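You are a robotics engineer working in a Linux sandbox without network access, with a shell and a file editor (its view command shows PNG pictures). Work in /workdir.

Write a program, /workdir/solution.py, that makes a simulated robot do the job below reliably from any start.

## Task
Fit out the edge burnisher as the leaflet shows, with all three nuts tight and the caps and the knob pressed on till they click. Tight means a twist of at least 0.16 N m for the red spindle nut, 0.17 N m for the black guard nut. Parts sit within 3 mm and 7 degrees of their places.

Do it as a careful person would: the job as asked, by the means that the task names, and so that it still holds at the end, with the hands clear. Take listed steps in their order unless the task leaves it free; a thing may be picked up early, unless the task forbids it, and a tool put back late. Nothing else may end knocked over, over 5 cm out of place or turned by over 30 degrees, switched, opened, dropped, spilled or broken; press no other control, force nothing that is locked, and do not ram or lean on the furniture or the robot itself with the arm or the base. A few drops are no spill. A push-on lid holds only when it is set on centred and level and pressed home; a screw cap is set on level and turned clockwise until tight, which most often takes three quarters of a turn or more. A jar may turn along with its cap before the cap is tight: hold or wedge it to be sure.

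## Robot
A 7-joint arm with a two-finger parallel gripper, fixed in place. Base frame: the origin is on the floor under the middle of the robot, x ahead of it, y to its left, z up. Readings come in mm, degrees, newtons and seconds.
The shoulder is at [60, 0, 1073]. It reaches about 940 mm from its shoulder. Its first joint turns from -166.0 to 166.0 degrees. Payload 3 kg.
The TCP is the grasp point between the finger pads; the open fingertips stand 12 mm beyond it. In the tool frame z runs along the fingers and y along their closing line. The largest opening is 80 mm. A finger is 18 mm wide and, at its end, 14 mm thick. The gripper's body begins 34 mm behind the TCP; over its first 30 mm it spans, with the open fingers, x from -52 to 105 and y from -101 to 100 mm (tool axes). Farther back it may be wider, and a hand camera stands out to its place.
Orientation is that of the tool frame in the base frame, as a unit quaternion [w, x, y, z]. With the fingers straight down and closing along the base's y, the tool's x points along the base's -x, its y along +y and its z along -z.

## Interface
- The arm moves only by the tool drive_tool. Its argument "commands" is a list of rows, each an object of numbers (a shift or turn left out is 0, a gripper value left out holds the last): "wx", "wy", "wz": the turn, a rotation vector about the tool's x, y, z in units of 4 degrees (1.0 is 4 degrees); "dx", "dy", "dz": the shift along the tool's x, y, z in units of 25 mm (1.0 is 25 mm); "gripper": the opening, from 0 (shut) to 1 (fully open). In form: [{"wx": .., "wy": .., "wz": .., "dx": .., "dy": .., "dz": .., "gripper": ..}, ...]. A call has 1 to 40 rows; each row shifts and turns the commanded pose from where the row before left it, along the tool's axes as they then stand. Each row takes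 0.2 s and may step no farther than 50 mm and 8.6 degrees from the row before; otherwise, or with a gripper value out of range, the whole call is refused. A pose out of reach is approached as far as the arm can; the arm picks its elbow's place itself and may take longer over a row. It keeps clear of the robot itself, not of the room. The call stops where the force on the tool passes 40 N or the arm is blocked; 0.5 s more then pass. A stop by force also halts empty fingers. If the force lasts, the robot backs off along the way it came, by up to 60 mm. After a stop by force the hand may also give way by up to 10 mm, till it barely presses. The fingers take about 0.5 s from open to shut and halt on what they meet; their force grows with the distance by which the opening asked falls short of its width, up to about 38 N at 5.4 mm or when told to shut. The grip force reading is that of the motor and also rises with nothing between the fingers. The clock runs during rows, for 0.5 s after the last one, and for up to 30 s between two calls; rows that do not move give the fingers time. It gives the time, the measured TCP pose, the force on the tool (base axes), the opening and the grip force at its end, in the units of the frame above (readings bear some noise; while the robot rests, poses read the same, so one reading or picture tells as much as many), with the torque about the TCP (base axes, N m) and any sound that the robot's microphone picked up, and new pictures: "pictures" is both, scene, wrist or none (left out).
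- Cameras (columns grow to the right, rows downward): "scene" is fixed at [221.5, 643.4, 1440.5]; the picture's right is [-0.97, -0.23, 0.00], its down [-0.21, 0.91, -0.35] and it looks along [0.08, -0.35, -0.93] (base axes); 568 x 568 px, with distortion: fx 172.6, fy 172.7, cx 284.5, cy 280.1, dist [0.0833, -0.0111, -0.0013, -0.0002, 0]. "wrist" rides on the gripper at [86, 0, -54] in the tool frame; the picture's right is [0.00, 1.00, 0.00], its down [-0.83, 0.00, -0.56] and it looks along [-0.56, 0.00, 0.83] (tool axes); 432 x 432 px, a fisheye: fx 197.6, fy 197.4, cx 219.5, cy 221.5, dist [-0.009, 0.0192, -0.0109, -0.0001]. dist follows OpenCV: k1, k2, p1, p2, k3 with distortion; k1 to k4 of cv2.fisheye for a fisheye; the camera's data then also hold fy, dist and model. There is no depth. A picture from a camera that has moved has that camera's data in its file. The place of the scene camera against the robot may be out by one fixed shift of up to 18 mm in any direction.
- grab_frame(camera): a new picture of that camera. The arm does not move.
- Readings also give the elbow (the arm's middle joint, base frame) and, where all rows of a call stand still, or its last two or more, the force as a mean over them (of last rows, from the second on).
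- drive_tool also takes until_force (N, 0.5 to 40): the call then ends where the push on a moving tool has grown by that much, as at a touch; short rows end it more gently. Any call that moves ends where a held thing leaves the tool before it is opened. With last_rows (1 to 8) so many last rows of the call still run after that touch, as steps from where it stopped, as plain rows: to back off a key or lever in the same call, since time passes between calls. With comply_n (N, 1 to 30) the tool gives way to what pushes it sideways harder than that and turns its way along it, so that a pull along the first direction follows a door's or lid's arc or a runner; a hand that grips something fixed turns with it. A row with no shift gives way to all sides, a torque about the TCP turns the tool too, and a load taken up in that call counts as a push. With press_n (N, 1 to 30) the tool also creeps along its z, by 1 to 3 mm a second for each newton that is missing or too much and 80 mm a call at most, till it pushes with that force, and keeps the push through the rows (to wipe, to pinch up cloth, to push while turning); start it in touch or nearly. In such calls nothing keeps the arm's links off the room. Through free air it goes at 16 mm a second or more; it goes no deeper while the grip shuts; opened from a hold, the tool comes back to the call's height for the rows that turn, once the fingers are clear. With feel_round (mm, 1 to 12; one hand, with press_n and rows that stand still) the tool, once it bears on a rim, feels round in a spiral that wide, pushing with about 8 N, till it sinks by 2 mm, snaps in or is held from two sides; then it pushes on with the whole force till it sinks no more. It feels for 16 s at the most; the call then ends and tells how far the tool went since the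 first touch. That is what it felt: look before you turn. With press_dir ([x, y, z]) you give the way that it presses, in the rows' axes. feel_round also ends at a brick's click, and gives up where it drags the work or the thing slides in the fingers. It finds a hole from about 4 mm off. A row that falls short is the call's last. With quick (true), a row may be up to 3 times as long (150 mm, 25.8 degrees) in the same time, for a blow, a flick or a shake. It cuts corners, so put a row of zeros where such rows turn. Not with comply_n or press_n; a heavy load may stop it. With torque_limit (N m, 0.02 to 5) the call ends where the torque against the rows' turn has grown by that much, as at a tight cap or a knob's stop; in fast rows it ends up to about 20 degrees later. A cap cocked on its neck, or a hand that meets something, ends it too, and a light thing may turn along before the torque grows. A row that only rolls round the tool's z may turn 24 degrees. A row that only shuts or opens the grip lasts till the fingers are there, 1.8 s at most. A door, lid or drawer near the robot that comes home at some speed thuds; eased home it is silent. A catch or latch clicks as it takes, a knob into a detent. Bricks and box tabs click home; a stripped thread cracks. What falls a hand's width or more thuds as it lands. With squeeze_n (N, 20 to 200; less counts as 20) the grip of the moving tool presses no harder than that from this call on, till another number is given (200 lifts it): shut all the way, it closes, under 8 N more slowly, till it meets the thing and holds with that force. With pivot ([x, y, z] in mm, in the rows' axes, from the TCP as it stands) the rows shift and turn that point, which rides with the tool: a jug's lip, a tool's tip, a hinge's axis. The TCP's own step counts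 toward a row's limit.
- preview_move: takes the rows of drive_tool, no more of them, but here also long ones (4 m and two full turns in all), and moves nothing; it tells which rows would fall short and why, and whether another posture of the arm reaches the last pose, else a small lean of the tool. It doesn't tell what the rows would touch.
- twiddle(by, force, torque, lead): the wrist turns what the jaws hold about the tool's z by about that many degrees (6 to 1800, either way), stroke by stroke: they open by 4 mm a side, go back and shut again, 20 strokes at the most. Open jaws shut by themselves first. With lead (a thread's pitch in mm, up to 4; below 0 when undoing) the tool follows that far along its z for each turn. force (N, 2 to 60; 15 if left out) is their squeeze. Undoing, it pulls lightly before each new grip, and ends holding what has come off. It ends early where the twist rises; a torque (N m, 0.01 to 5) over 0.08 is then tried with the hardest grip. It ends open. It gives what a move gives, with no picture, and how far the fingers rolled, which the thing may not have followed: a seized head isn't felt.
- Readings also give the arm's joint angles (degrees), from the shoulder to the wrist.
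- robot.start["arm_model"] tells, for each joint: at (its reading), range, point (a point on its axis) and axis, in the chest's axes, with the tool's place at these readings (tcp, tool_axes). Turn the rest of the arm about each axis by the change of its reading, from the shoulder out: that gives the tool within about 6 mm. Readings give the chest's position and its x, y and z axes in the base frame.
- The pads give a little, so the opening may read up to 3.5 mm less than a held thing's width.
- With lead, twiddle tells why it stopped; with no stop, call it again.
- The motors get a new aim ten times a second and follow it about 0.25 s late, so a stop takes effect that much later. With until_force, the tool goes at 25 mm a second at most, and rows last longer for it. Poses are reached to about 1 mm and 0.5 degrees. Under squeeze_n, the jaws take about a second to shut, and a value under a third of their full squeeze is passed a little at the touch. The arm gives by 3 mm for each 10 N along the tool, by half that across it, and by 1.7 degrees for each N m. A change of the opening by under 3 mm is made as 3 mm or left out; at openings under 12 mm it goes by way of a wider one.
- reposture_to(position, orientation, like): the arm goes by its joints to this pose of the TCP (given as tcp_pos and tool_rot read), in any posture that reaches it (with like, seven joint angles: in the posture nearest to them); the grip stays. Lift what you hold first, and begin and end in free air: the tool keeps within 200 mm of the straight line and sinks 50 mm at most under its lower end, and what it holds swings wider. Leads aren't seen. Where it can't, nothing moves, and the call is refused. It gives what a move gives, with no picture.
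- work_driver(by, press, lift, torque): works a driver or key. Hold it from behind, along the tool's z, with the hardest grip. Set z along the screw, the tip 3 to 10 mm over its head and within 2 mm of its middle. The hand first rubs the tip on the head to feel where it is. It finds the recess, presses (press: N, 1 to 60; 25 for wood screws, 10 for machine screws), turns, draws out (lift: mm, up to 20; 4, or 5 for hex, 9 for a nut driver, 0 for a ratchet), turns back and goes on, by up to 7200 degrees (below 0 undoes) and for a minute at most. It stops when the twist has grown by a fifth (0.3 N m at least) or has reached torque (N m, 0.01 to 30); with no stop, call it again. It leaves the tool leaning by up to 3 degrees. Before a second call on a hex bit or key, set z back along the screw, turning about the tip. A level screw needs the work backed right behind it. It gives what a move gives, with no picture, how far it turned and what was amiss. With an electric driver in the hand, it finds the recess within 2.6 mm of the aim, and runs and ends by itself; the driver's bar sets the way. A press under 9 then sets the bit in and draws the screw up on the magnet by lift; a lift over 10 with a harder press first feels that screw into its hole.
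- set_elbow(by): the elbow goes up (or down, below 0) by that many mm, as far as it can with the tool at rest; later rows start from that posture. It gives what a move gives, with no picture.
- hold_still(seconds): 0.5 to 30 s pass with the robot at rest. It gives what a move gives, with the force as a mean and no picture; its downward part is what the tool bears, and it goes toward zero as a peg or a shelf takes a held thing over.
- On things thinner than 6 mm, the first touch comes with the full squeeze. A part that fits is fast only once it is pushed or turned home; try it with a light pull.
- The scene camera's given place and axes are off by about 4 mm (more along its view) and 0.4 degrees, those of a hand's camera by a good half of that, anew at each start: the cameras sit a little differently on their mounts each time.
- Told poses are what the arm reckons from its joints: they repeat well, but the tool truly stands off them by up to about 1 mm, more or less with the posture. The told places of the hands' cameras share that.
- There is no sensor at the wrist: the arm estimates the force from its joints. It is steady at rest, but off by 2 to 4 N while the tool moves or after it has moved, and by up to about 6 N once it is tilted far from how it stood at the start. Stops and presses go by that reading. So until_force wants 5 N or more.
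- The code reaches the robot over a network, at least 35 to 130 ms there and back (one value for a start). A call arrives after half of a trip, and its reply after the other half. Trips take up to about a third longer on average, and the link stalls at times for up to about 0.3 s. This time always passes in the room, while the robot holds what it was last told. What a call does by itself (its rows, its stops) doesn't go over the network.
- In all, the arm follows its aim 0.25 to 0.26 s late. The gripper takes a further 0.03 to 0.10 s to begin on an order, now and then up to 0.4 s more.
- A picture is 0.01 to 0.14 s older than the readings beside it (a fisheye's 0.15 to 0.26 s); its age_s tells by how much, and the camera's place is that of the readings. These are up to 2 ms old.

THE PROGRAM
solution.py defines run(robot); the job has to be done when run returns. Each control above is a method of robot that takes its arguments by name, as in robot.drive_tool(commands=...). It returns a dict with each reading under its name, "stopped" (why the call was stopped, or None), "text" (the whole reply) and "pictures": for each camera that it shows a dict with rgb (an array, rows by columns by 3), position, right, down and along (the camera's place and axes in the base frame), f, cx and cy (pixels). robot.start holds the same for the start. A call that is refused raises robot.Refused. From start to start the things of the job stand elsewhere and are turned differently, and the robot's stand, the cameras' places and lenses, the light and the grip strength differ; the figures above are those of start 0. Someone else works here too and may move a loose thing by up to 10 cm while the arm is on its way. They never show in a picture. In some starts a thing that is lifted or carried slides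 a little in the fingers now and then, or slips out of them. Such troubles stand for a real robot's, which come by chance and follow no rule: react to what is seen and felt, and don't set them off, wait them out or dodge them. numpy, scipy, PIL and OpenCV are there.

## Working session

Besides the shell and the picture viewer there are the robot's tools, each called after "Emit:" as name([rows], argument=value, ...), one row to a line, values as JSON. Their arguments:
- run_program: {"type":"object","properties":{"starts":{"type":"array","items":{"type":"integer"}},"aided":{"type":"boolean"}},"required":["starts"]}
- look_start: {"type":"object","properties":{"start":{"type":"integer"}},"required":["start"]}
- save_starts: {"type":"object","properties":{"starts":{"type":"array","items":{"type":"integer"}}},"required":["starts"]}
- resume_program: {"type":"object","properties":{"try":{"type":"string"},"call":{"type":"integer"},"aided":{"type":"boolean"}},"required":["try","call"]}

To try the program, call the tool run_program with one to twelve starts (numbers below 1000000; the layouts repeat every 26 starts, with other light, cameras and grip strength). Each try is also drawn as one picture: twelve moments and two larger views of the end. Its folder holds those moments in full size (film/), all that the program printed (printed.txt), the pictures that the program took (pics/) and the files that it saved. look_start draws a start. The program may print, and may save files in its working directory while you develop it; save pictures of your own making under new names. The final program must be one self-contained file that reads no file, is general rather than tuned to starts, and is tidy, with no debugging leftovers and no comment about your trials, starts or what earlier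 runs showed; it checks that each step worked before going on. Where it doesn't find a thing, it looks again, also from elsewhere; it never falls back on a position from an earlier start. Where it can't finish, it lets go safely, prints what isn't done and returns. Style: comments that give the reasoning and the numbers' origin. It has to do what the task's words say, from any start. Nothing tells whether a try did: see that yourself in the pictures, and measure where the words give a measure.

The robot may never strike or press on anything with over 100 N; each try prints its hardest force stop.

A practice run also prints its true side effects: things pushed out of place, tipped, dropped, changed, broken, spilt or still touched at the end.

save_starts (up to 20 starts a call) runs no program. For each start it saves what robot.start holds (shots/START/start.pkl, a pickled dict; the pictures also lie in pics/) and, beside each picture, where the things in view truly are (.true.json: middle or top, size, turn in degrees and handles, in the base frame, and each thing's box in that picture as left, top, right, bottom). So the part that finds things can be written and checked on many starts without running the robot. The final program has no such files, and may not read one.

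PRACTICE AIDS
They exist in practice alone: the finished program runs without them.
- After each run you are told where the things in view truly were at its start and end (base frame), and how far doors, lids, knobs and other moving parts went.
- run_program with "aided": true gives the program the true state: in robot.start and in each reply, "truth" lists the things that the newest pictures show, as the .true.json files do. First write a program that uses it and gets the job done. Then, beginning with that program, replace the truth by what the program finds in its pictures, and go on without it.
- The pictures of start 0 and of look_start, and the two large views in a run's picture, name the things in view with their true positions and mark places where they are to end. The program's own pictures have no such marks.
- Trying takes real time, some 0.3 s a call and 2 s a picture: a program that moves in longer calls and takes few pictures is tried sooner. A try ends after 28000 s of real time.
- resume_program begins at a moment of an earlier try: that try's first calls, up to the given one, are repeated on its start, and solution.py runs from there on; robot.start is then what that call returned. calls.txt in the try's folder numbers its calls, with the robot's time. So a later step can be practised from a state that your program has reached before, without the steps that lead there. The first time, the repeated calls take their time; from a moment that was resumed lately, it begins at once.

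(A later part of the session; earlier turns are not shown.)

```bash
cd /workdir && cat src/c_view.py src/d_parts.py
```

```text
# ---------------------------------------------------------------- pictures

class View:
    """One picture from the wrist camera, taken with the fingers `width` apart."""

    def __init__(self, shot, width):
        self.rgb, self.width = shot["rgb"], width
        u, _, vt = np.linalg.svd(np.array([shot["right"], shot["down"], shot["along"]], float).T)
        self.told = np.array(shot["position"], float), u @ vt
        self.p, self.axes = self.told
        self.f = np.array([shot["f"], shot["fy"]])
        self.centre = np.array([shot["cx"], shot["cy"]])
        self.k = np.array(shot["dist"], float)

    def remount(self, mount):
        """Applies the camera's shift (mm) and turn (degrees) on its mount, in its own axes."""
        p, axes = self.told
        self.p = p + axes @ mount[:3]
        self.axes = axes @ Rotation.from_rotvec(mount[3:], degrees=True).as_matrix()
        return self

    def seen_from(self, origin, axes):
        """The same picture, with its camera given in another frame."""
        view = copy.copy(self)
        view.p, view.axes = (self.p - origin) @ axes, axes.T @ self.axes
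        return view

    def project(self, points):
        q = (points - self.p) @ self.axes
        r = np.hypot(q[..., 0], q[..., 1]) + 1e-9
        t = np.arctan2(r, q[..., 2])
        t2, k = t * t, self.k
        return q[..., :2] * (t * (1 + t2 * (k[0] + t2 * (k[1] + t2 * (k[2] + t2 * k[3])))) / r)[..., None] * self.f + self.centre

    def on_level(self, pixels, z):
        """Where the rays through these pixels meet the level z."""
        matrix = np.array([[self.f[0], 0, self.centre[0]], [0, self.f[1], self.centre[1]], [0, 0, 1]])
        xy = cv2.fisheye.undistortPoints(np.asarray(pixels, float).reshape(-1, 1, 2), matrix, self.k)[:, 0]
        rays = np.c_[xy, np.ones(len(xy))] @ self.axes.T
        return self.p + rays * ((z - self.p[2]) / np.minimum(rays[:, 2], -1e-3))[:, None]

    def clear(self, pixels):
        """Which pixels show the room: inside the lens's circle, and off the fingers and the hand's body."""
        u, v = pixels[..., 0] - self.centre[0], pixels[..., 1] - self.centre[1]
        between = (abs(u) < 0.82 * self.width - 3) & (v < 112)
        return (np.hypot(u, v + 5) < 204) & ((v < 36) | between)

    def sample(self, image, pixels, how=cv2.INTER_LINEAR):
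        grid = pixels.reshape(-1, pixels.shape[-2], 2).astype(np.float32)
        return cv2.remap(image, grid, None, how).reshape(pixels.shape[:-1] + image.shape[2:])

    @cached_property
    def tones(self):
        """The picture on a scale that weighs dark and bright edges more alike."""
        return np.sqrt(cv2.GaussianBlur(self.rgb.astype(np.float32), (0, 0), 0.6) + 4)

    @cached_property
    def gradients(self):
        return [cv2.Sobel(self.tones, -1, 1 - i, i, scale=1 / 8) for i in (0, 1)]

    @cached_property
    def colours(self):
        """Per pixel, against the bench's wood: log of red/green, of blue/green, and of brightness.
        The wood is the commonest warm colour in sight, so this takes out the camera's cast, and its
        brightness is taken locally, which takes out soft shadows."""
        logs = np.log(cv2.GaussianBlur(self.rgb.astype(np.float32), (0, 0), 0.7) + 6)
        tint, bright = logs[..., [0, 2]] - logs[..., [1]], logs[..., 1]
        room = self.clear(np.dstack(np.indices(bright.shape)[::-1]))
        hand = np.median(tint[-50:-25, 170:270], (0, 1))        # the hand's body is a neutral grey
        seen = tint[room]
        wood = hand + [0.095, -0.14]                            # and the wood is this much warmer
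        for radius in (0.12, 0.06):
            near = np.linalg.norm(seen - wood, axis=1) < radius
            wood = np.median(seen[near], 0) if near.sum() > 500 else wood
        tint = tint - wood
        weight = (room & (np.linalg.norm(tint, axis=2) < 0.07)).astype(np.float32) + 1e-4
        local = cv2.GaussianBlur(bright * weight, (0, 0), 9) / cv2.GaussianBlur(weight, (0, 0), 9)
        return np.dstack([tint, bright - local]).astype(np.float32)

    @cached_property
    def foreign(self):
        """From 0 on wood to 1 on anything else. The grain strays by about 0.04 in tint."""
        return np.clip(np.linalg.norm(self.colours / np.float32([0.1, 0.11, 0.6]), axis=2) * 1.4 - 0.8, 0, 1)

    def trace(self, points, tangents):
        """The pixels of an outline, and the directions along and across it."""
        pixels = self.project(points)
        along = unit(self.project(points + 0.3 * tangents) - pixels)
        return pixels, along, along[..., ::-1] * [1, -1]

    def edges(self, points, tangents, reach):
        """For points of an outline: the strongest edge within `reach` pixels across it,
        the direction across, and a weight that is zero where there is no edge."""
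        pixels, along, across = self.trace(points, tangents)
        steps = np.arange(-reach - 1, reach + 1.01, 0.5)
        line = pixels[:, None] + steps[:, None] * across[:, None]
        profile = sum(self.sample(self.tones, line + s * along[:, None], cv2.INTER_CUBIC) for s in (-1, 0, 1)) / 3
        slope = np.linalg.norm(profile[:, 2:] - profile[:, :-2], axis=2)
        n, i = np.arange(len(points)), np.argmax(slope[:, 1:-1], 1) + 1
        a, b, c = slope[n, i - 1], slope[n, i], slope[n, i + 1]
        offset = steps[i + 1] + 0.25 * (a - c) / np.minimum(a - 2 * b + c, -1e-6)
        good = (b >= a) & (b >= c) & (b > 0.2) & self.clear(pixels)
        return pixels + across * np.where(good, offset, 0)[:, None], across, np.where(good, np.minimum(b, 1.5) / 1.5, 0)


# ---------------------------------------------------------------- fitting outlines to pictures
# An outline is an array of points with their tangents, n x 6.

def circle(x, y, z, radius, n=24):
    c, s = np.cos(np.arange(n) * 2 * np.pi / n), np.sin(np.arange(n) * 2 * np.pi / n)
    return np.c_[x + radius * c, y + radius * s, z + 0 * c, -s, c, 0 * c]


def line(a, b, n):
    a, b = np.array(a, float), np.array(b, float)
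    return np.c_[a + (np.arange(n)[:, None] + 0.5) / n * (b - a), np.tile(unit(b - a), (n, 1))]


def flanks(eye, x, y, low, high, radius, n=8):
    """The two sides of an upright cylinder as seen from `eye`."""
    gap = eye - [x, y, 0]
    spread = math.degrees(math.acos(min(1.0, radius / (flat(gap) + 1e-6))))
    feet = [[x, y, 0] + radius * heading(bearing(gap) + s * spread) for s in (1, -1)]
    return np.vstack([line(at_height(f, low), at_height(f, high), n) for f in feet])


def turned(pose):
    """The axes of a pose (x, y, z, yaw, tilt about the base's x, tilt about its y)."""
    tilt = Rotation.from_rotvec(pose[..., [4, 5, 3]] * [1, 1, 0], degrees=True)
    return (tilt * Rotation.from_rotvec(pose[..., 3:4] * UP, degrees=True)).as_matrix()


def contrast(views, outline, usual, poses):
    """For poses that lie close to a usual one: how much contrast the outline runs along."""
    axes, score = turned(poses).transpose(0, 2, 1), np.zeros(len(poses))
    for view in views:
        shape = outline((view.p - usual[:3]) @ turned(usual))
        shape = shape[view.clear(view.project(shape[:, :3] @ turned(usual).T + usual[:3]))]
        if len(shape):
            pixels, _, across = view.trace(shape[:, :3] @ axes + poses[:, None, :3], shape[:, 3:] @ axes)
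            slope = sum(view.sample(g, pixels) * across[..., [i]] for i, g in enumerate(view.gradients))
            score += np.sqrt(np.linalg.norm(slope, axis=-1)).sum(1)
    return score


def fit(views, outline, pose, leeway, reaches=(1.5, 1.5), mount=None):
    """Moves a thing's outline onto the edges in the views. `outline(eye)` gives it in the thing's own
    frame, `leeway` how far each number of the pose is expected to be off (0 holds it). With `mount`,
    the camera's mount is fitted too. Returns the pose (and mount), and the share of the outline
    that found an edge within 0.7 pixels, a weak edge counting for less."""
    start = np.r_[pose, [] if mount is None else mount].astype(float)
    leeway = np.r_[leeway, [] if mount is None else [8, 8, 8, 1, 1, 1]].astype(float)
    loose, x, share = np.flatnonzero(leeway), start.copy(), 0.0

    def misses(x, found):
        axes, out = turned(x), []
        for view, (points, edge, across, _) in zip(views, found):
            if mount is not None:
                view.remount(x[6:])
            out.append(dot(view.project(points @ axes.T + x[:3]) - edge, across))
        return np.concatenate(out)

    for reach in reaches:
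        axes, found, in_sight = turned(x), [], 0
        for view in views:
            if mount is not None:
                view.remount(x[6:])
            shape = outline((view.p - x[:3]) @ axes)
            points = shape[:, :3] @ axes.T + x[:3]
            found.append((shape[:, :3], *view.edges(points, shape[:, 3:] @ axes.T, reach)))
            in_sight += view.clear(view.project(points)).sum()
        strength = np.concatenate([f[3] for f in found])
        miss = misses(x, found)
        slopes = np.stack([(misses(x + 0.02 * np.eye(len(x))[i], found) - miss) / 0.02 for i in loose], 1)
        step = np.zeros(len(loose))
        for scale in np.geomspace(reach, reach / 5, 6):
            # Cauchy weights shed the edges of other things. A point counts as good to half a pixel.
            weight = 4 * strength / (1 + ((miss + slopes @ step) / scale) ** 2)
            step = np.linalg.solve(slopes.T * weight @ slopes + np.diag(leeway[loose] ** -2.0),
                                   (start - x)[loose] / leeway[loose] ** 2 - slopes.T * weight @ miss)
        x[loose] += step
        share = strength[abs(misses(x, found)) < 0.7].sum() / max(in_sight, 20)
    return x, share


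# ---------------------------------------------------------------- the things
# A shape is a few upright solids, each x, y, half length, half width, radius, bottom, top.
# The sizes were measured in close-up pictures from several sides.

def tier(radius, low, high, x=0.0, y=0.0):
    return [x, y, 0, 0, radius, low, high]


def box(x0, x1, y0, y1, low, high):
    return [(x0 + x1) / 2, (y0 + y1) / 2, (x1 - x0) / 2, (y1 - y0) / 2, 0, low, high]


def gaps(points, solids):
    """How far points lie beside, below and above each solid."""
    x, y, a, b, radius, low, high = solids.T
    dx, dy, z = abs(points[..., :1] - x) - a, abs(points[..., 1:2] - y) - b, points[..., 2:]
    return np.hypot(np.maximum(dx, 0), np.maximum(dy, 0)) + np.minimum(np.maximum(dx, dy), 0) - radius, low - z, z - high


# A way to hold a part: where the TCP goes in its frame, how high the fingertips stay above its foot,
# the directions that the camera may look in, and the width between the pads.
Grip = namedtuple("Grip", "x y tips yaws width")


class Kind:
    """What the parts of one kind share. `colour` is on the scale of View.colours."""

    def __init__(self, name, solids, holes=(), colour=None, grips=(), squeeze=200):
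        self.name, self.solids, self.holes = name, np.array(solids, float), holes
        self.colour, self.grips, self.squeeze = colour, grips, squeeze
        self.height = self.solids[:, 6].max()
        self.radius = max(math.hypot(abs(x) + a, abs(y) + b) + r for x, y, a, b, r, _, _ in solids)
        self.round = not self.solids[:, :4].any()

    def hides(self, points, eye):
        """Which points the shape hides from `eye`."""
        rays = points[:, None] + unit(eye - points)[:, None] * np.arange(1, 2 * max(self.radius, self.height), 1.5)[:, None]
        return (np.max(gaps(rays, self.solids), 0) < -0.1).any((1, 2))

    def outline(self, eye):
        shape = [circle(*hole, 12) for hole in self.holes]
        for x, y, a, b, radius, low, high in self.solids:
            if radius:
                n = 24 if radius > 6 else 12
                shape += [circle(x, y, low, radius, n), circle(x, y, high, radius, n),
                          flanks(eye, x, y, low, high, radius, math.ceil((high - low) / 5))]
                continue
            corners = [np.array([x + i * a, y + j * b, 0]) for i, j in ((1, 1), (-1, 1), (-1, -1), (1, -1))]
            for c, d in zip(corners, corners[1:] + corners[:1]):
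                shape += [line(c + z * UP, d + z * UP, math.ceil(flat(d - c) / 7)) for z in (low, high)]
                shape += [line(c + low * UP, c + high * UP, math.ceil((high - low) / 7))]
        shape = np.vstack(shape)
        joints = (np.max(gaps(shape[:, :3], self.solids), 0) < 0.1).sum(1) > 1
        return shape[~self.hides(shape[:, :3], eye) & ~joints]

    @cached_property
    def core(self):
        """Points well inside the shape, whose picture shows its colour from any side."""
        points = np.random.default_rng(0).uniform([-self.radius] * 2 + [0], [self.radius] * 2 + [self.height], (4000, 3))
        return points[np.max(gaps(points, self.solids), 0).min(1) < -1][:80]


def turned_part(name, tiers, bore, tips, colour, **more):
    width = 2 * max(radius for radius, _, high in tiers if high > tips)
    return Kind(name, [tier(*t) for t in tiers], [(0, 0, tiers[-1][2], bore)] if bore else [], colour,
                [Grip(0, 0, tips, range(0, 360, 10), width)], **more)


# Tall parts are held high, so that the fingers stay above whatever they go into.
COLLAR = turned_part("drive collar", [(17.8, 0, 9.6)], 5.0, 1.5, (-0.12, 0.18, 0.25))
FELT = turned_part("felt wheel", [(27.9, 0, 15.8)], 4.9, 2, (-0.09, 0.12, 0.6))
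SPACER = turned_part("spacer", [(11.6, 0, 9.6)], 5.0, 1.5, (0.12, -0.57, 0.0))
DARK = turned_part("dark wheel", [(26.5, 0, 22)], 5.1, 2, (0.22, 0.0, -0.5))
PALE = turned_part("pale wheel", [(22.8, 0, 21.7)], 4.9, 2, (0.11, -0.2, 0.2))
FLANGE = turned_part("top flange", [(15.9, 0, 8.8)], 5.4, 1.5, (-0.1, 0.18, -0.55))
RED_NUT = turned_part("spindle nut", [(8, 0, 4.5), (14.5, 4.5, 15.2)], 3.7, 3, (0.97, 0.07, -0.6))
NUT = turned_part("guard nut", [(7, 0, 5), (11.9, 5, 15)], 2.6, 3, (-0.1, 0.18, -0.55))
AXLE = turned_part("guide axle", [(3, 0, 19), (9, 19, 27), (3.5, 27, 66)], 0, 38, (-0.09, 0.14, -0.05))
SPOOL = turned_part("guide spool", [(12.8, 0, 31.8)], 3.7, 14, (-0.09, 0.11, 0.4))
CAP = turned_part("axle cap", [(7.8, 0, 9.5), (5.2, 9.5, 13.2)], 0, 2.5, (-0.3, 0.86, -0.45))
KNOB = turned_part("speed knob", [(13, 0, 17.2)], 0, 3.5, (-0.13, 0.2, 0.05))
SOCKET = turned_part("wax socket", [(13.8, 0, 36)], 11, 22, (0.22, -0.76, -0.45))
WAX = turned_part("wax stick", [(10.2, 0, 51.6)], 0, 34.5, (0.26, -0.82, 0.0), squeeze=20)

# These two are fitted in their first grip; the others only serve to bring them within better reach.
PAN = Kind("dust pan", [box(-35.2, 35.2, -26.5, 52, 0, 3), box(-35.2, -32, -26.5, 52, 0, 30),
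                        box(32, 35.2, -26.5, 52, 0, 30), box(-35.2, 35.2, 48.8, 52, 0, 30),
                        box(-40, 40, -29.5, -26.5, 0, 34), box(-11.6, 11.6, -50.7, -29.5, 9, 27)],
           colour=(-0.11, 0.17, 0.15),
           grips=[Grip(0, -44, 12, (90, 270), 23.3), Grip(0, -38.6, 12, (0, 180), 24.2), Grip(0, 50.4, 14, (0, 180), 3.2),
                  Grip(33.6, 12, 14, (90, 270), 3.2), Grip(-33.6, 12, 14, (90, 270), 3.2)])
GUARD = Kind("guard", [box(-85, 85, -15, 15, 0, 3.3), box(-27, 27, -2.5, 1.5, 3, 92),
                       box(-27, -24, -15, -2.5, 3, 92), box(24, 27, -15, -2.5, 3, 92)],
             [(-68, 0, 3.3, 3.4), (68, 0, 3.3, 3.4)], (0.11, -1.3, 0.05),
             [Grip(0, -6, 68, (90, 270), 54)] + [Grip(x, -0.5, 80, (0, 180), 4) for x in (0, 9, -9)])
BLOCK = Kind("block", [box(-45, 45, -20, 20, 0, 26)], [(-27, 0, 26, 4.4), (27, 0, 26, 4.4)], (0.04, -0.14, 0.25))
KIT = [PAN, COLLAR, FELT, SPACER, DARK, PALE, FLANGE, RED_NUT, GUARD, NUT, NUT, AXLE, AXLE, SPOOL, SPOOL, CAP, CAP,
       KNOB, SOCKET, WAX]

# The leaflet leans back by 30 degrees from its foot, here as a flight of steps.
LEAFLET = Kind("leaflet", [box(-215, 215, 0.577 * (z - 20), 200, 0, z) for z in range(20, 300, 20)])

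# In the burnisher's frame the origin is the middle of its top; x runs to the right and y to the back.
SPINDLE, RECESS, SHAFT = (0, 2.5), (-124, -1), (124, -1)
STUDS, AXLE_HOLES = [(68, 52.4), (-68, 52.4)], [(75, -45), (-75, -45)]


class Housing(Kind):
    def outline(self, eye):
        """Only the crisp edges: the rim of the top, its three holes and the spindle."""
        return np.vstack([line([-147, y, 0], [147, y, 0], 40) for y in (71, -71)]
                         + [line([x, -68, 0], [x, 68, 0], 20) for x in (150, -150)]
                         + [circle(*hole, 0, 3.3, 12) for hole in AXLE_HOLES]
                         + [circle(*RECESS, 0, 14), flanks(eye, *SPINDLE, 8, 84, 4.9, 12)])


BURNISHER = Housing("burnisher", [box(-150, 150, -71, 71, -60, 0), box(-172, 172, -14, 14, -60, -50),     # with lugs
                                  box(75, 97, 71, 112, -60, -25),                                         # the lead
                                  tier(5, 0, 108, *SPINDLE), tier(3, 0, 11, *SHAFT)]
                    + [tier(3, 0, 18, *stud) for stud in STUDS])


class Thing:
    """Something of a kind at a pose: x, y, z of its foot, yaw, and two tilts."""

    def __init__(self, kind, p, yaw=0.0):
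        self.kind, self.pose = kind, np.array([*p, yaw, 0, 0], float)

    @property
    def p(self):
        return self.pose[:3]

    @property
    def yaw(self):
        return self.pose[3]

    def world(self, points):
        return np.asarray(points, float) @ turned(self.pose).T + self.p

    def local(self, points):
        return (points - self.p) @ turned(self.pose)

    def overlaps(self, other):
        return np.max(gaps(self.local(other.world(other.kind.core)), self.kind.solids), 0).min() < 0

    def refit(self, views, span, leeway=(1, 1, 0, 1, 0, 0)):
        """Slides it by up to `span` onto its edges in the views; returns the share of them that was found."""
        pixel = np.linalg.norm(views[0].p - self.p) / views[0].f[0]
        for reach, step in ((span, 1.5 * pixel), (pixel, pixel / 2)) if span else ():
            shifts = step * np.arange(-round(reach / step), round(reach / step) + 1)
            yaws = [0] if self.kind.round else np.degrees(shifts / self.kind.radius)
            poses = self.pose + np.stack(np.meshgrid(shifts, shifts, 0, yaws, 0, 0), -1).reshape(-1, 6)
            self.pose = poses[np.argmax(contrast(views, self.kind.outline, self.pose, poses))]
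        self.pose, share = fit(views, self.kind.outline, self.pose, np.multiply(leeway, [1, 1, 1, not self.kind.round, 1, 1]))
        return share

    def stray(self, view, shifts):
        """The shift that fits a picture best, if that is half as good again as staying put; else zero."""
        shifts = np.vstack([np.zeros(3), shifts])
        scores = contrast([view], self.kind.outline, self.pose, self.pose + np.pad(shifts, ((0, 0), (0, 3))))
        return shifts[np.argmax(scores)] * (scores.max() > 1.5 * scores[0])

    def colour(self, views):
        return np.median([np.median(v.sample(v.colours, v.project(self.world(self.kind.core))), 0) for v in views], 0)

    def off_colour(self, views):
        """How far its colour is from its kind's; up to 1 is usual. Strong tints vary more, as does brightness."""
        usual = np.array(self.kind.colour)
        spread = 0.07 + 0.22 * math.hypot(*usual[:2])
        return np.linalg.norm((self.colour(views) - usual) / [spread, spread, 0.5])
```

```bash
cd /workdir && cat src/e_find.py src/f_bench.py
```

```text
# ---------------------------------------------------------------- finding things on the bench

def find_burnisher(view):
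    """A first idea of its pose from the largest green patch, or None."""
    red, blue = view.colours[..., 0], view.colours[..., 1]
    green = (red < -0.2) & (red + 0.8 * blue < -0.12) & view.clear(np.dstack(np.indices(red.shape)[::-1]))
    labels, count = ndimage.label(ndimage.binary_opening(green, np.ones((5, 5))))
    if not count:
        return None
    patch = np.argwhere(labels == 1 + np.argmax(np.bincount(labels.ravel())[1:]))[:, ::-1]
    centre, (a, b), yaw = cv2.minAreaRect(view.on_level(patch, DECK - 5)[:, :2].astype(np.float32))
    if not 220 < max(a, b) < 400:
        return None
    yaw = yaw if a > b else yaw - 90
    return Thing(BURNISHER, at_height(centre, DECK), yaw if heading(yaw + 90)[:2] @ centre > 0 else yaw + 180)


class Survey:
    """Maps the bench from several views: a spot is taken only if hardly any view sees wood through it."""

    STEP = 2.0

    def __init__(self, views, burnisher):
        self.views, self.burnisher = views, burnisher
        self.grid = np.stack(np.meshgrid(np.arange(-700, 700, self.STEP), np.arange(-300, 400, self.STEP), 0), -1)[:, :, 0]
        self.low = self.taken(TABLE + 6)
        labels, _ = ndimage.label(~self.low)
        wood = np.argwhere(labels == 1 + np.argmax(np.bincount(labels.ravel())[1:]))[:, ::-1]
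        self.top = cv2.fillConvexPoly(np.zeros(labels.shape, np.uint8), cv2.convexHull(wood.astype(np.int32)), 1) > 0
        self.open = ndimage.binary_erosion(self.top, iterations=2) & (gaps(self.grid, BURNISHER.solids)[0].min(-1) > 4)

    def taken(self, z):
        points, votes = self.burnisher.world(self.grid + (z - DECK) * UP), []
        for view in self.views:
            pixels = view.project(points)
            steep = np.linalg.norm(points - view.p, axis=2) < 1.8 * (view.p[2] - z)
            votes.append(np.where(view.clear(pixels) & steep, view.sample(view.foreign, pixels), 2))
        votes = np.sort(votes, 0)
        return np.take_along_axis(votes, (votes < 2).sum(0, keepdims=True) // 4, 0)[0] > 0.5

    def patches(self):
        labels, count = ndimage.label(ndimage.binary_opening(ndimage.binary_fill_holes(self.low & self.open), iterations=2))
        return [self.grid[labels == i + 1] for i in range(count)]

    def leaflet(self):
        """Its foot is the straight front edge of the large patch behind the burnisher."""
        patch = max(self.patches(), key=lambda points: (points[:, 1] > 100).sum())
        xs = np.unique(patch[:, 0])
        front = np.array([[x, patch[patch[:, 0] == x, 1].min(), 0] for x in xs])
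        tries = [(abs((front - p) @ heading(yaw + 90)) < 4, yaw) for p in front[::10] for yaw in range(-40, 41)]
        on_line, yaw = max(tries, key=lambda t: t[0].sum())
        if on_line.sum() * self.STEP < 150:
            return None
        foot = (front[on_line][0] + front[on_line][-1]) / 2 - 4 * heading(yaw + 90)
        return Thing(LEAFLET, self.burnisher.world(foot + (TABLE - DECK) * UP), self.burnisher.yaw + yaw)

    def standing(self, kind, point, yaw=0.0):
        return Thing(kind, self.burnisher.world(point + (TABLE - DECK) * UP), self.burnisher.yaw + yaw)

    def guesses(self, kinds):
        """Things that might stand on the patches. Round ones stand where a patch is widest; white and
        steel sides can pass for wood, so the levels of an axle's collar and a spool's top count too."""
        for z, group in ((6, [k for k in kinds if k.round]), (23, {AXLE} & kinds), (31, {SPOOL} & kinds)):
            solid = ndimage.binary_fill_holes(self.taken(TABLE + z) & self.open)
            depth = ndimage.gaussian_filter(ndimage.distance_transform_edt(solid), 1) * self.STEP
            labels, _ = ndimage.label(solid)
            small = np.bincount(labels.ravel())[labels] * self.STEP ** 2 < 15000
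            peaks = (depth > ndimage.maximum_filter(depth, 11) - 0.3) & (depth > 2.5) & small
            labels, count = ndimage.label(peaks)
            for spot in ndimage.center_of_mass(peaks, labels, range(1, count + 1)):
                i, j = np.round(spot).astype(int)
                yield from (self.standing(k, self.grid[i, j]) for k in group if abs(k.radius - depth[i, j] - 1.5) < 4 + 0.2 * k.radius)
        for patch in self.patches():
            if 1500 < len(patch) * self.STEP ** 2 < 15000:
                for kind in (k for k in kinds if not k.round):
                    yield from (self.standing(kind, point, yaw) for point, yaw in self.footings(kind, patch))

    def close_guesses(self, kinds, known):
        """Things that touch make one patch, so these are tried all over the patches and round their rims,
        wherever there is room for them. An axle may also hang by its collar on the block."""
        near = ndimage.binary_dilation(self.low, iterations=3) & self.top
        for kind in kinds:
            for point in self.grid[::3, ::3][near[::3, ::3]]:
                guesses = [self.standing(kind, point + z * UP) for z in ((0, 7) if kind is AXLE else (0,))]
                yield from [g for g in guesses if not any(t.overlaps(g) for t in known if flat(t.p - g.p) < t.kind.radius + 30)][:1]

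    def spots(self):
        """Places on the bench top, well away from its edges."""
        inner = ndimage.distance_transform_edt(np.pad(self.top, 1))[1:-1, 1:-1] * self.STEP > 70
        return self.burnisher.world(self.grid[::10, ::10][inner[::10, ::10]] + (TABLE - DECK) * UP)

    def footings(self, kind, patch):
        """The two poses, half a turn apart, in which the kind's footprint covers a patch best."""
        patch, best = patch[::3], []
        for yaws in (range(0, 180, 4), range(180, 360, 4)):
            tries = [(patch.mean(0) + shift * heading(yaw + 90), yaw) for yaw in yaws for shift in range(-16, 17, 4)]
            best.append(max(tries, key=lambda t: (gaps((patch - t[0]) @ rotz(t[1]), kind.solids)[0].min(1) < 1).sum()))
        return best


# ---------------------------------------------------------------- what is where, and where the hand fits

def skin(x0, x1, y0, y1, z0, z1, step):
    """Points on the faces of a box."""
    ticks = [np.linspace(a, b, math.ceil((b - a) / step) + 1) for a, b in ((x0, x1), (y0, y1), (z0, z1))]
    points = np.stack(np.meshgrid(*ticks), -1).reshape(-1, 3)
    return points[((points == [x0, y0, z0]) | (points == [x1, y1, z1])).any(1)]


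# The hand in the tool's frame, measured in the scene camera's pictures.
PALM = np.vstack([skin(-20, 20, -102, 102, -75, -34, 8), skin(-45, 45, -102, 102, -165, -75, 15),
                  skin(-53, -20, -17, 17, -75, -45, 8),                                           # the plug
                  skin(20, 70, -10, 10, -90, -69, 10), skin(70, 109, -14, 14, -90, -49, 9)])      # the camera
FINGER = np.vstack([skin(-9.5, 9.5, 0, 14.5, -7, 12, 5), skin(-9.5, 9.5, 0, 26, -34, -7, 7)])
# The forearm and wrist as balls of one radius: across along the wrist's hinge, and back from its centre.
BALL, FOREARM = 56.0, np.array([[across, back] for across in (-74, -37, 0, 37, 74) for back in (0, 60, 120, 180)])

Pose = namedtuple("Pose", "score p axes")          # of the tool; a score under zero rules it out


class Bench:
    """What is known to stand where."""

    def __init__(self, arm):
        self.arm, self.fixed, self.loose, self.spots = arm, [], [], None
        self.refuted = []       # guesses that a close look did not bear out

    @property
    def things(self):
        return self.fixed + self.loose

    def views_of(self, thing, views):
        """The four nearest views that have a free sight of it."""
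        middle = thing.world([0, 0, thing.kind.height / 2])
        views = sorted((v for v in views if v.clear(v.project(middle))), key=lambda v: np.linalg.norm(v.p - middle))
        return [v for v in views[:8] if not any(t.kind.hides(t.local(middle[None]), t.local(v.p))[0]
                                                for t in self.fixed if t.kind.height > 50)][:4]

    def identify(self, survey, wanted):
        """Fits each guess to the views and keeps the best ones that do not overlap, as many of each kind as wanted."""
        def rated(guesses, tolerance=2.5):
            for guess in guesses:
                views = self.views_of(guess, survey.views)
                if views and guess.off_colour(views) < tolerance:
                    share = guess.refit(views, 4 if guess.kind.round else 8)
                    yield share - 0.15 * max(0, guess.off_colour(views) - 0.8), guess

        def keep(found):
            def rank(score, thing):
                return 0.2 * sum(t.kind is thing.kind and flat(t.p - thing.p) < 8 for t in self.refuted) - score

            for score, thing in sorted(found, key=lambda f: rank(*f)):
                if score > 0.2 and left[thing.kind] and not any(other.overlaps(thing) for other in self.loose):
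                    left[thing.kind] -= 1
                    self.loose.append(thing)

        left, self.loose = Counter([*wanted, BLOCK]), []
        keep(rated(survey.guesses(set(left))))
        keep(rated(survey.close_guesses([kind for kind in +left if kind.round], self.things), 1.2))

    def clearance(self, p, axes, opening, things, load=None):
        """For tool poses: how far the hand, the wrist and a load (points in the tool's frame) stay from
        the things. Heights are known better than places, so they count double."""
        finger = FINGER + [0, opening / 2, 0]
        hand = np.vstack([PALM, finger, finger * [1, -1, 1]] + ([] if load is None else [load]))
        wrist, forearm, _, _ = self.arm.posture(p, axes)
        hinge = unit(np.cross(p - wrist, axes[..., 2]))
        points = np.concatenate([p[:, None] + np.vstack([hand, -185 * UP, -245 * UP]) @ axes.transpose(0, 2, 1),
                                 wrist[:, None] + FOREARM @ np.stack([hinge, -forearm], 1)], 1)
        radii = np.where(np.arange(points.shape[1]) < len(hand), 0, BALL)
        least = np.where((points[..., 2] - radii).min(1) < TABLE + 1, -1.0, 50.0)
        for thing in things:
            i, j = np.nonzero(points[..., 2] - radii < thing.p[2] + thing.kind.height + 25)
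            near = np.hypot(*(points[i, j, :2] - thing.p[:2]).T) < thing.kind.radius + radii[j] + 50
            if near.any():
                i, j = i[near], j[near]
                beside, _, above = gaps(thing.local(points[i, j]), thing.kind.solids)
                gap = np.where(radii[j, None], np.hypot(beside.clip(0), above.clip(0)) - BALL, np.maximum(beside, 2 * above))
                np.minimum.at(least, i, gap.min(1))
        return least

    def poses(self, way, grip, lean, things):
        """For each direction of a grip, the tool's pose at the last of the part's poses `way`, rated by
        the worst of them: 3 mm of clearance are needed and 14 are plenty, and likewise some spare reach."""
        scores = []
        for part in way:
            p = np.tile(part.world([grip.x, grip.y, grip.tips + fingertip(lean)]), (len(grip.yaws), 1))
            axes = np.array([hand_axes(part.yaw + yaw, lean) for yaw in grip.yaws])
            room = np.min([self.arm.posture(q, axes)[3] for q in (p, p * [1, 1, 0] + 960 * UP)], 0)
            clear, ok = np.zeros(len(p)), room > 2
            if ok.any():
                clear[ok] = self.clearance(p[ok], axes[ok], opening_for(grip), things)
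                clear[ok] *= self.clearance(p[ok], axes[ok], opening_for(grip), [part]) > 2
            scores.append(np.where(clear > 3, np.minimum(clear, 14) + 0.15 * np.minimum(room, 30), -1))
        return [Pose(*pose) for pose in zip(np.min(scores, 0), p, axes)]


def opening_for(grip):
    return min(80.0, grip.width + 12)
```

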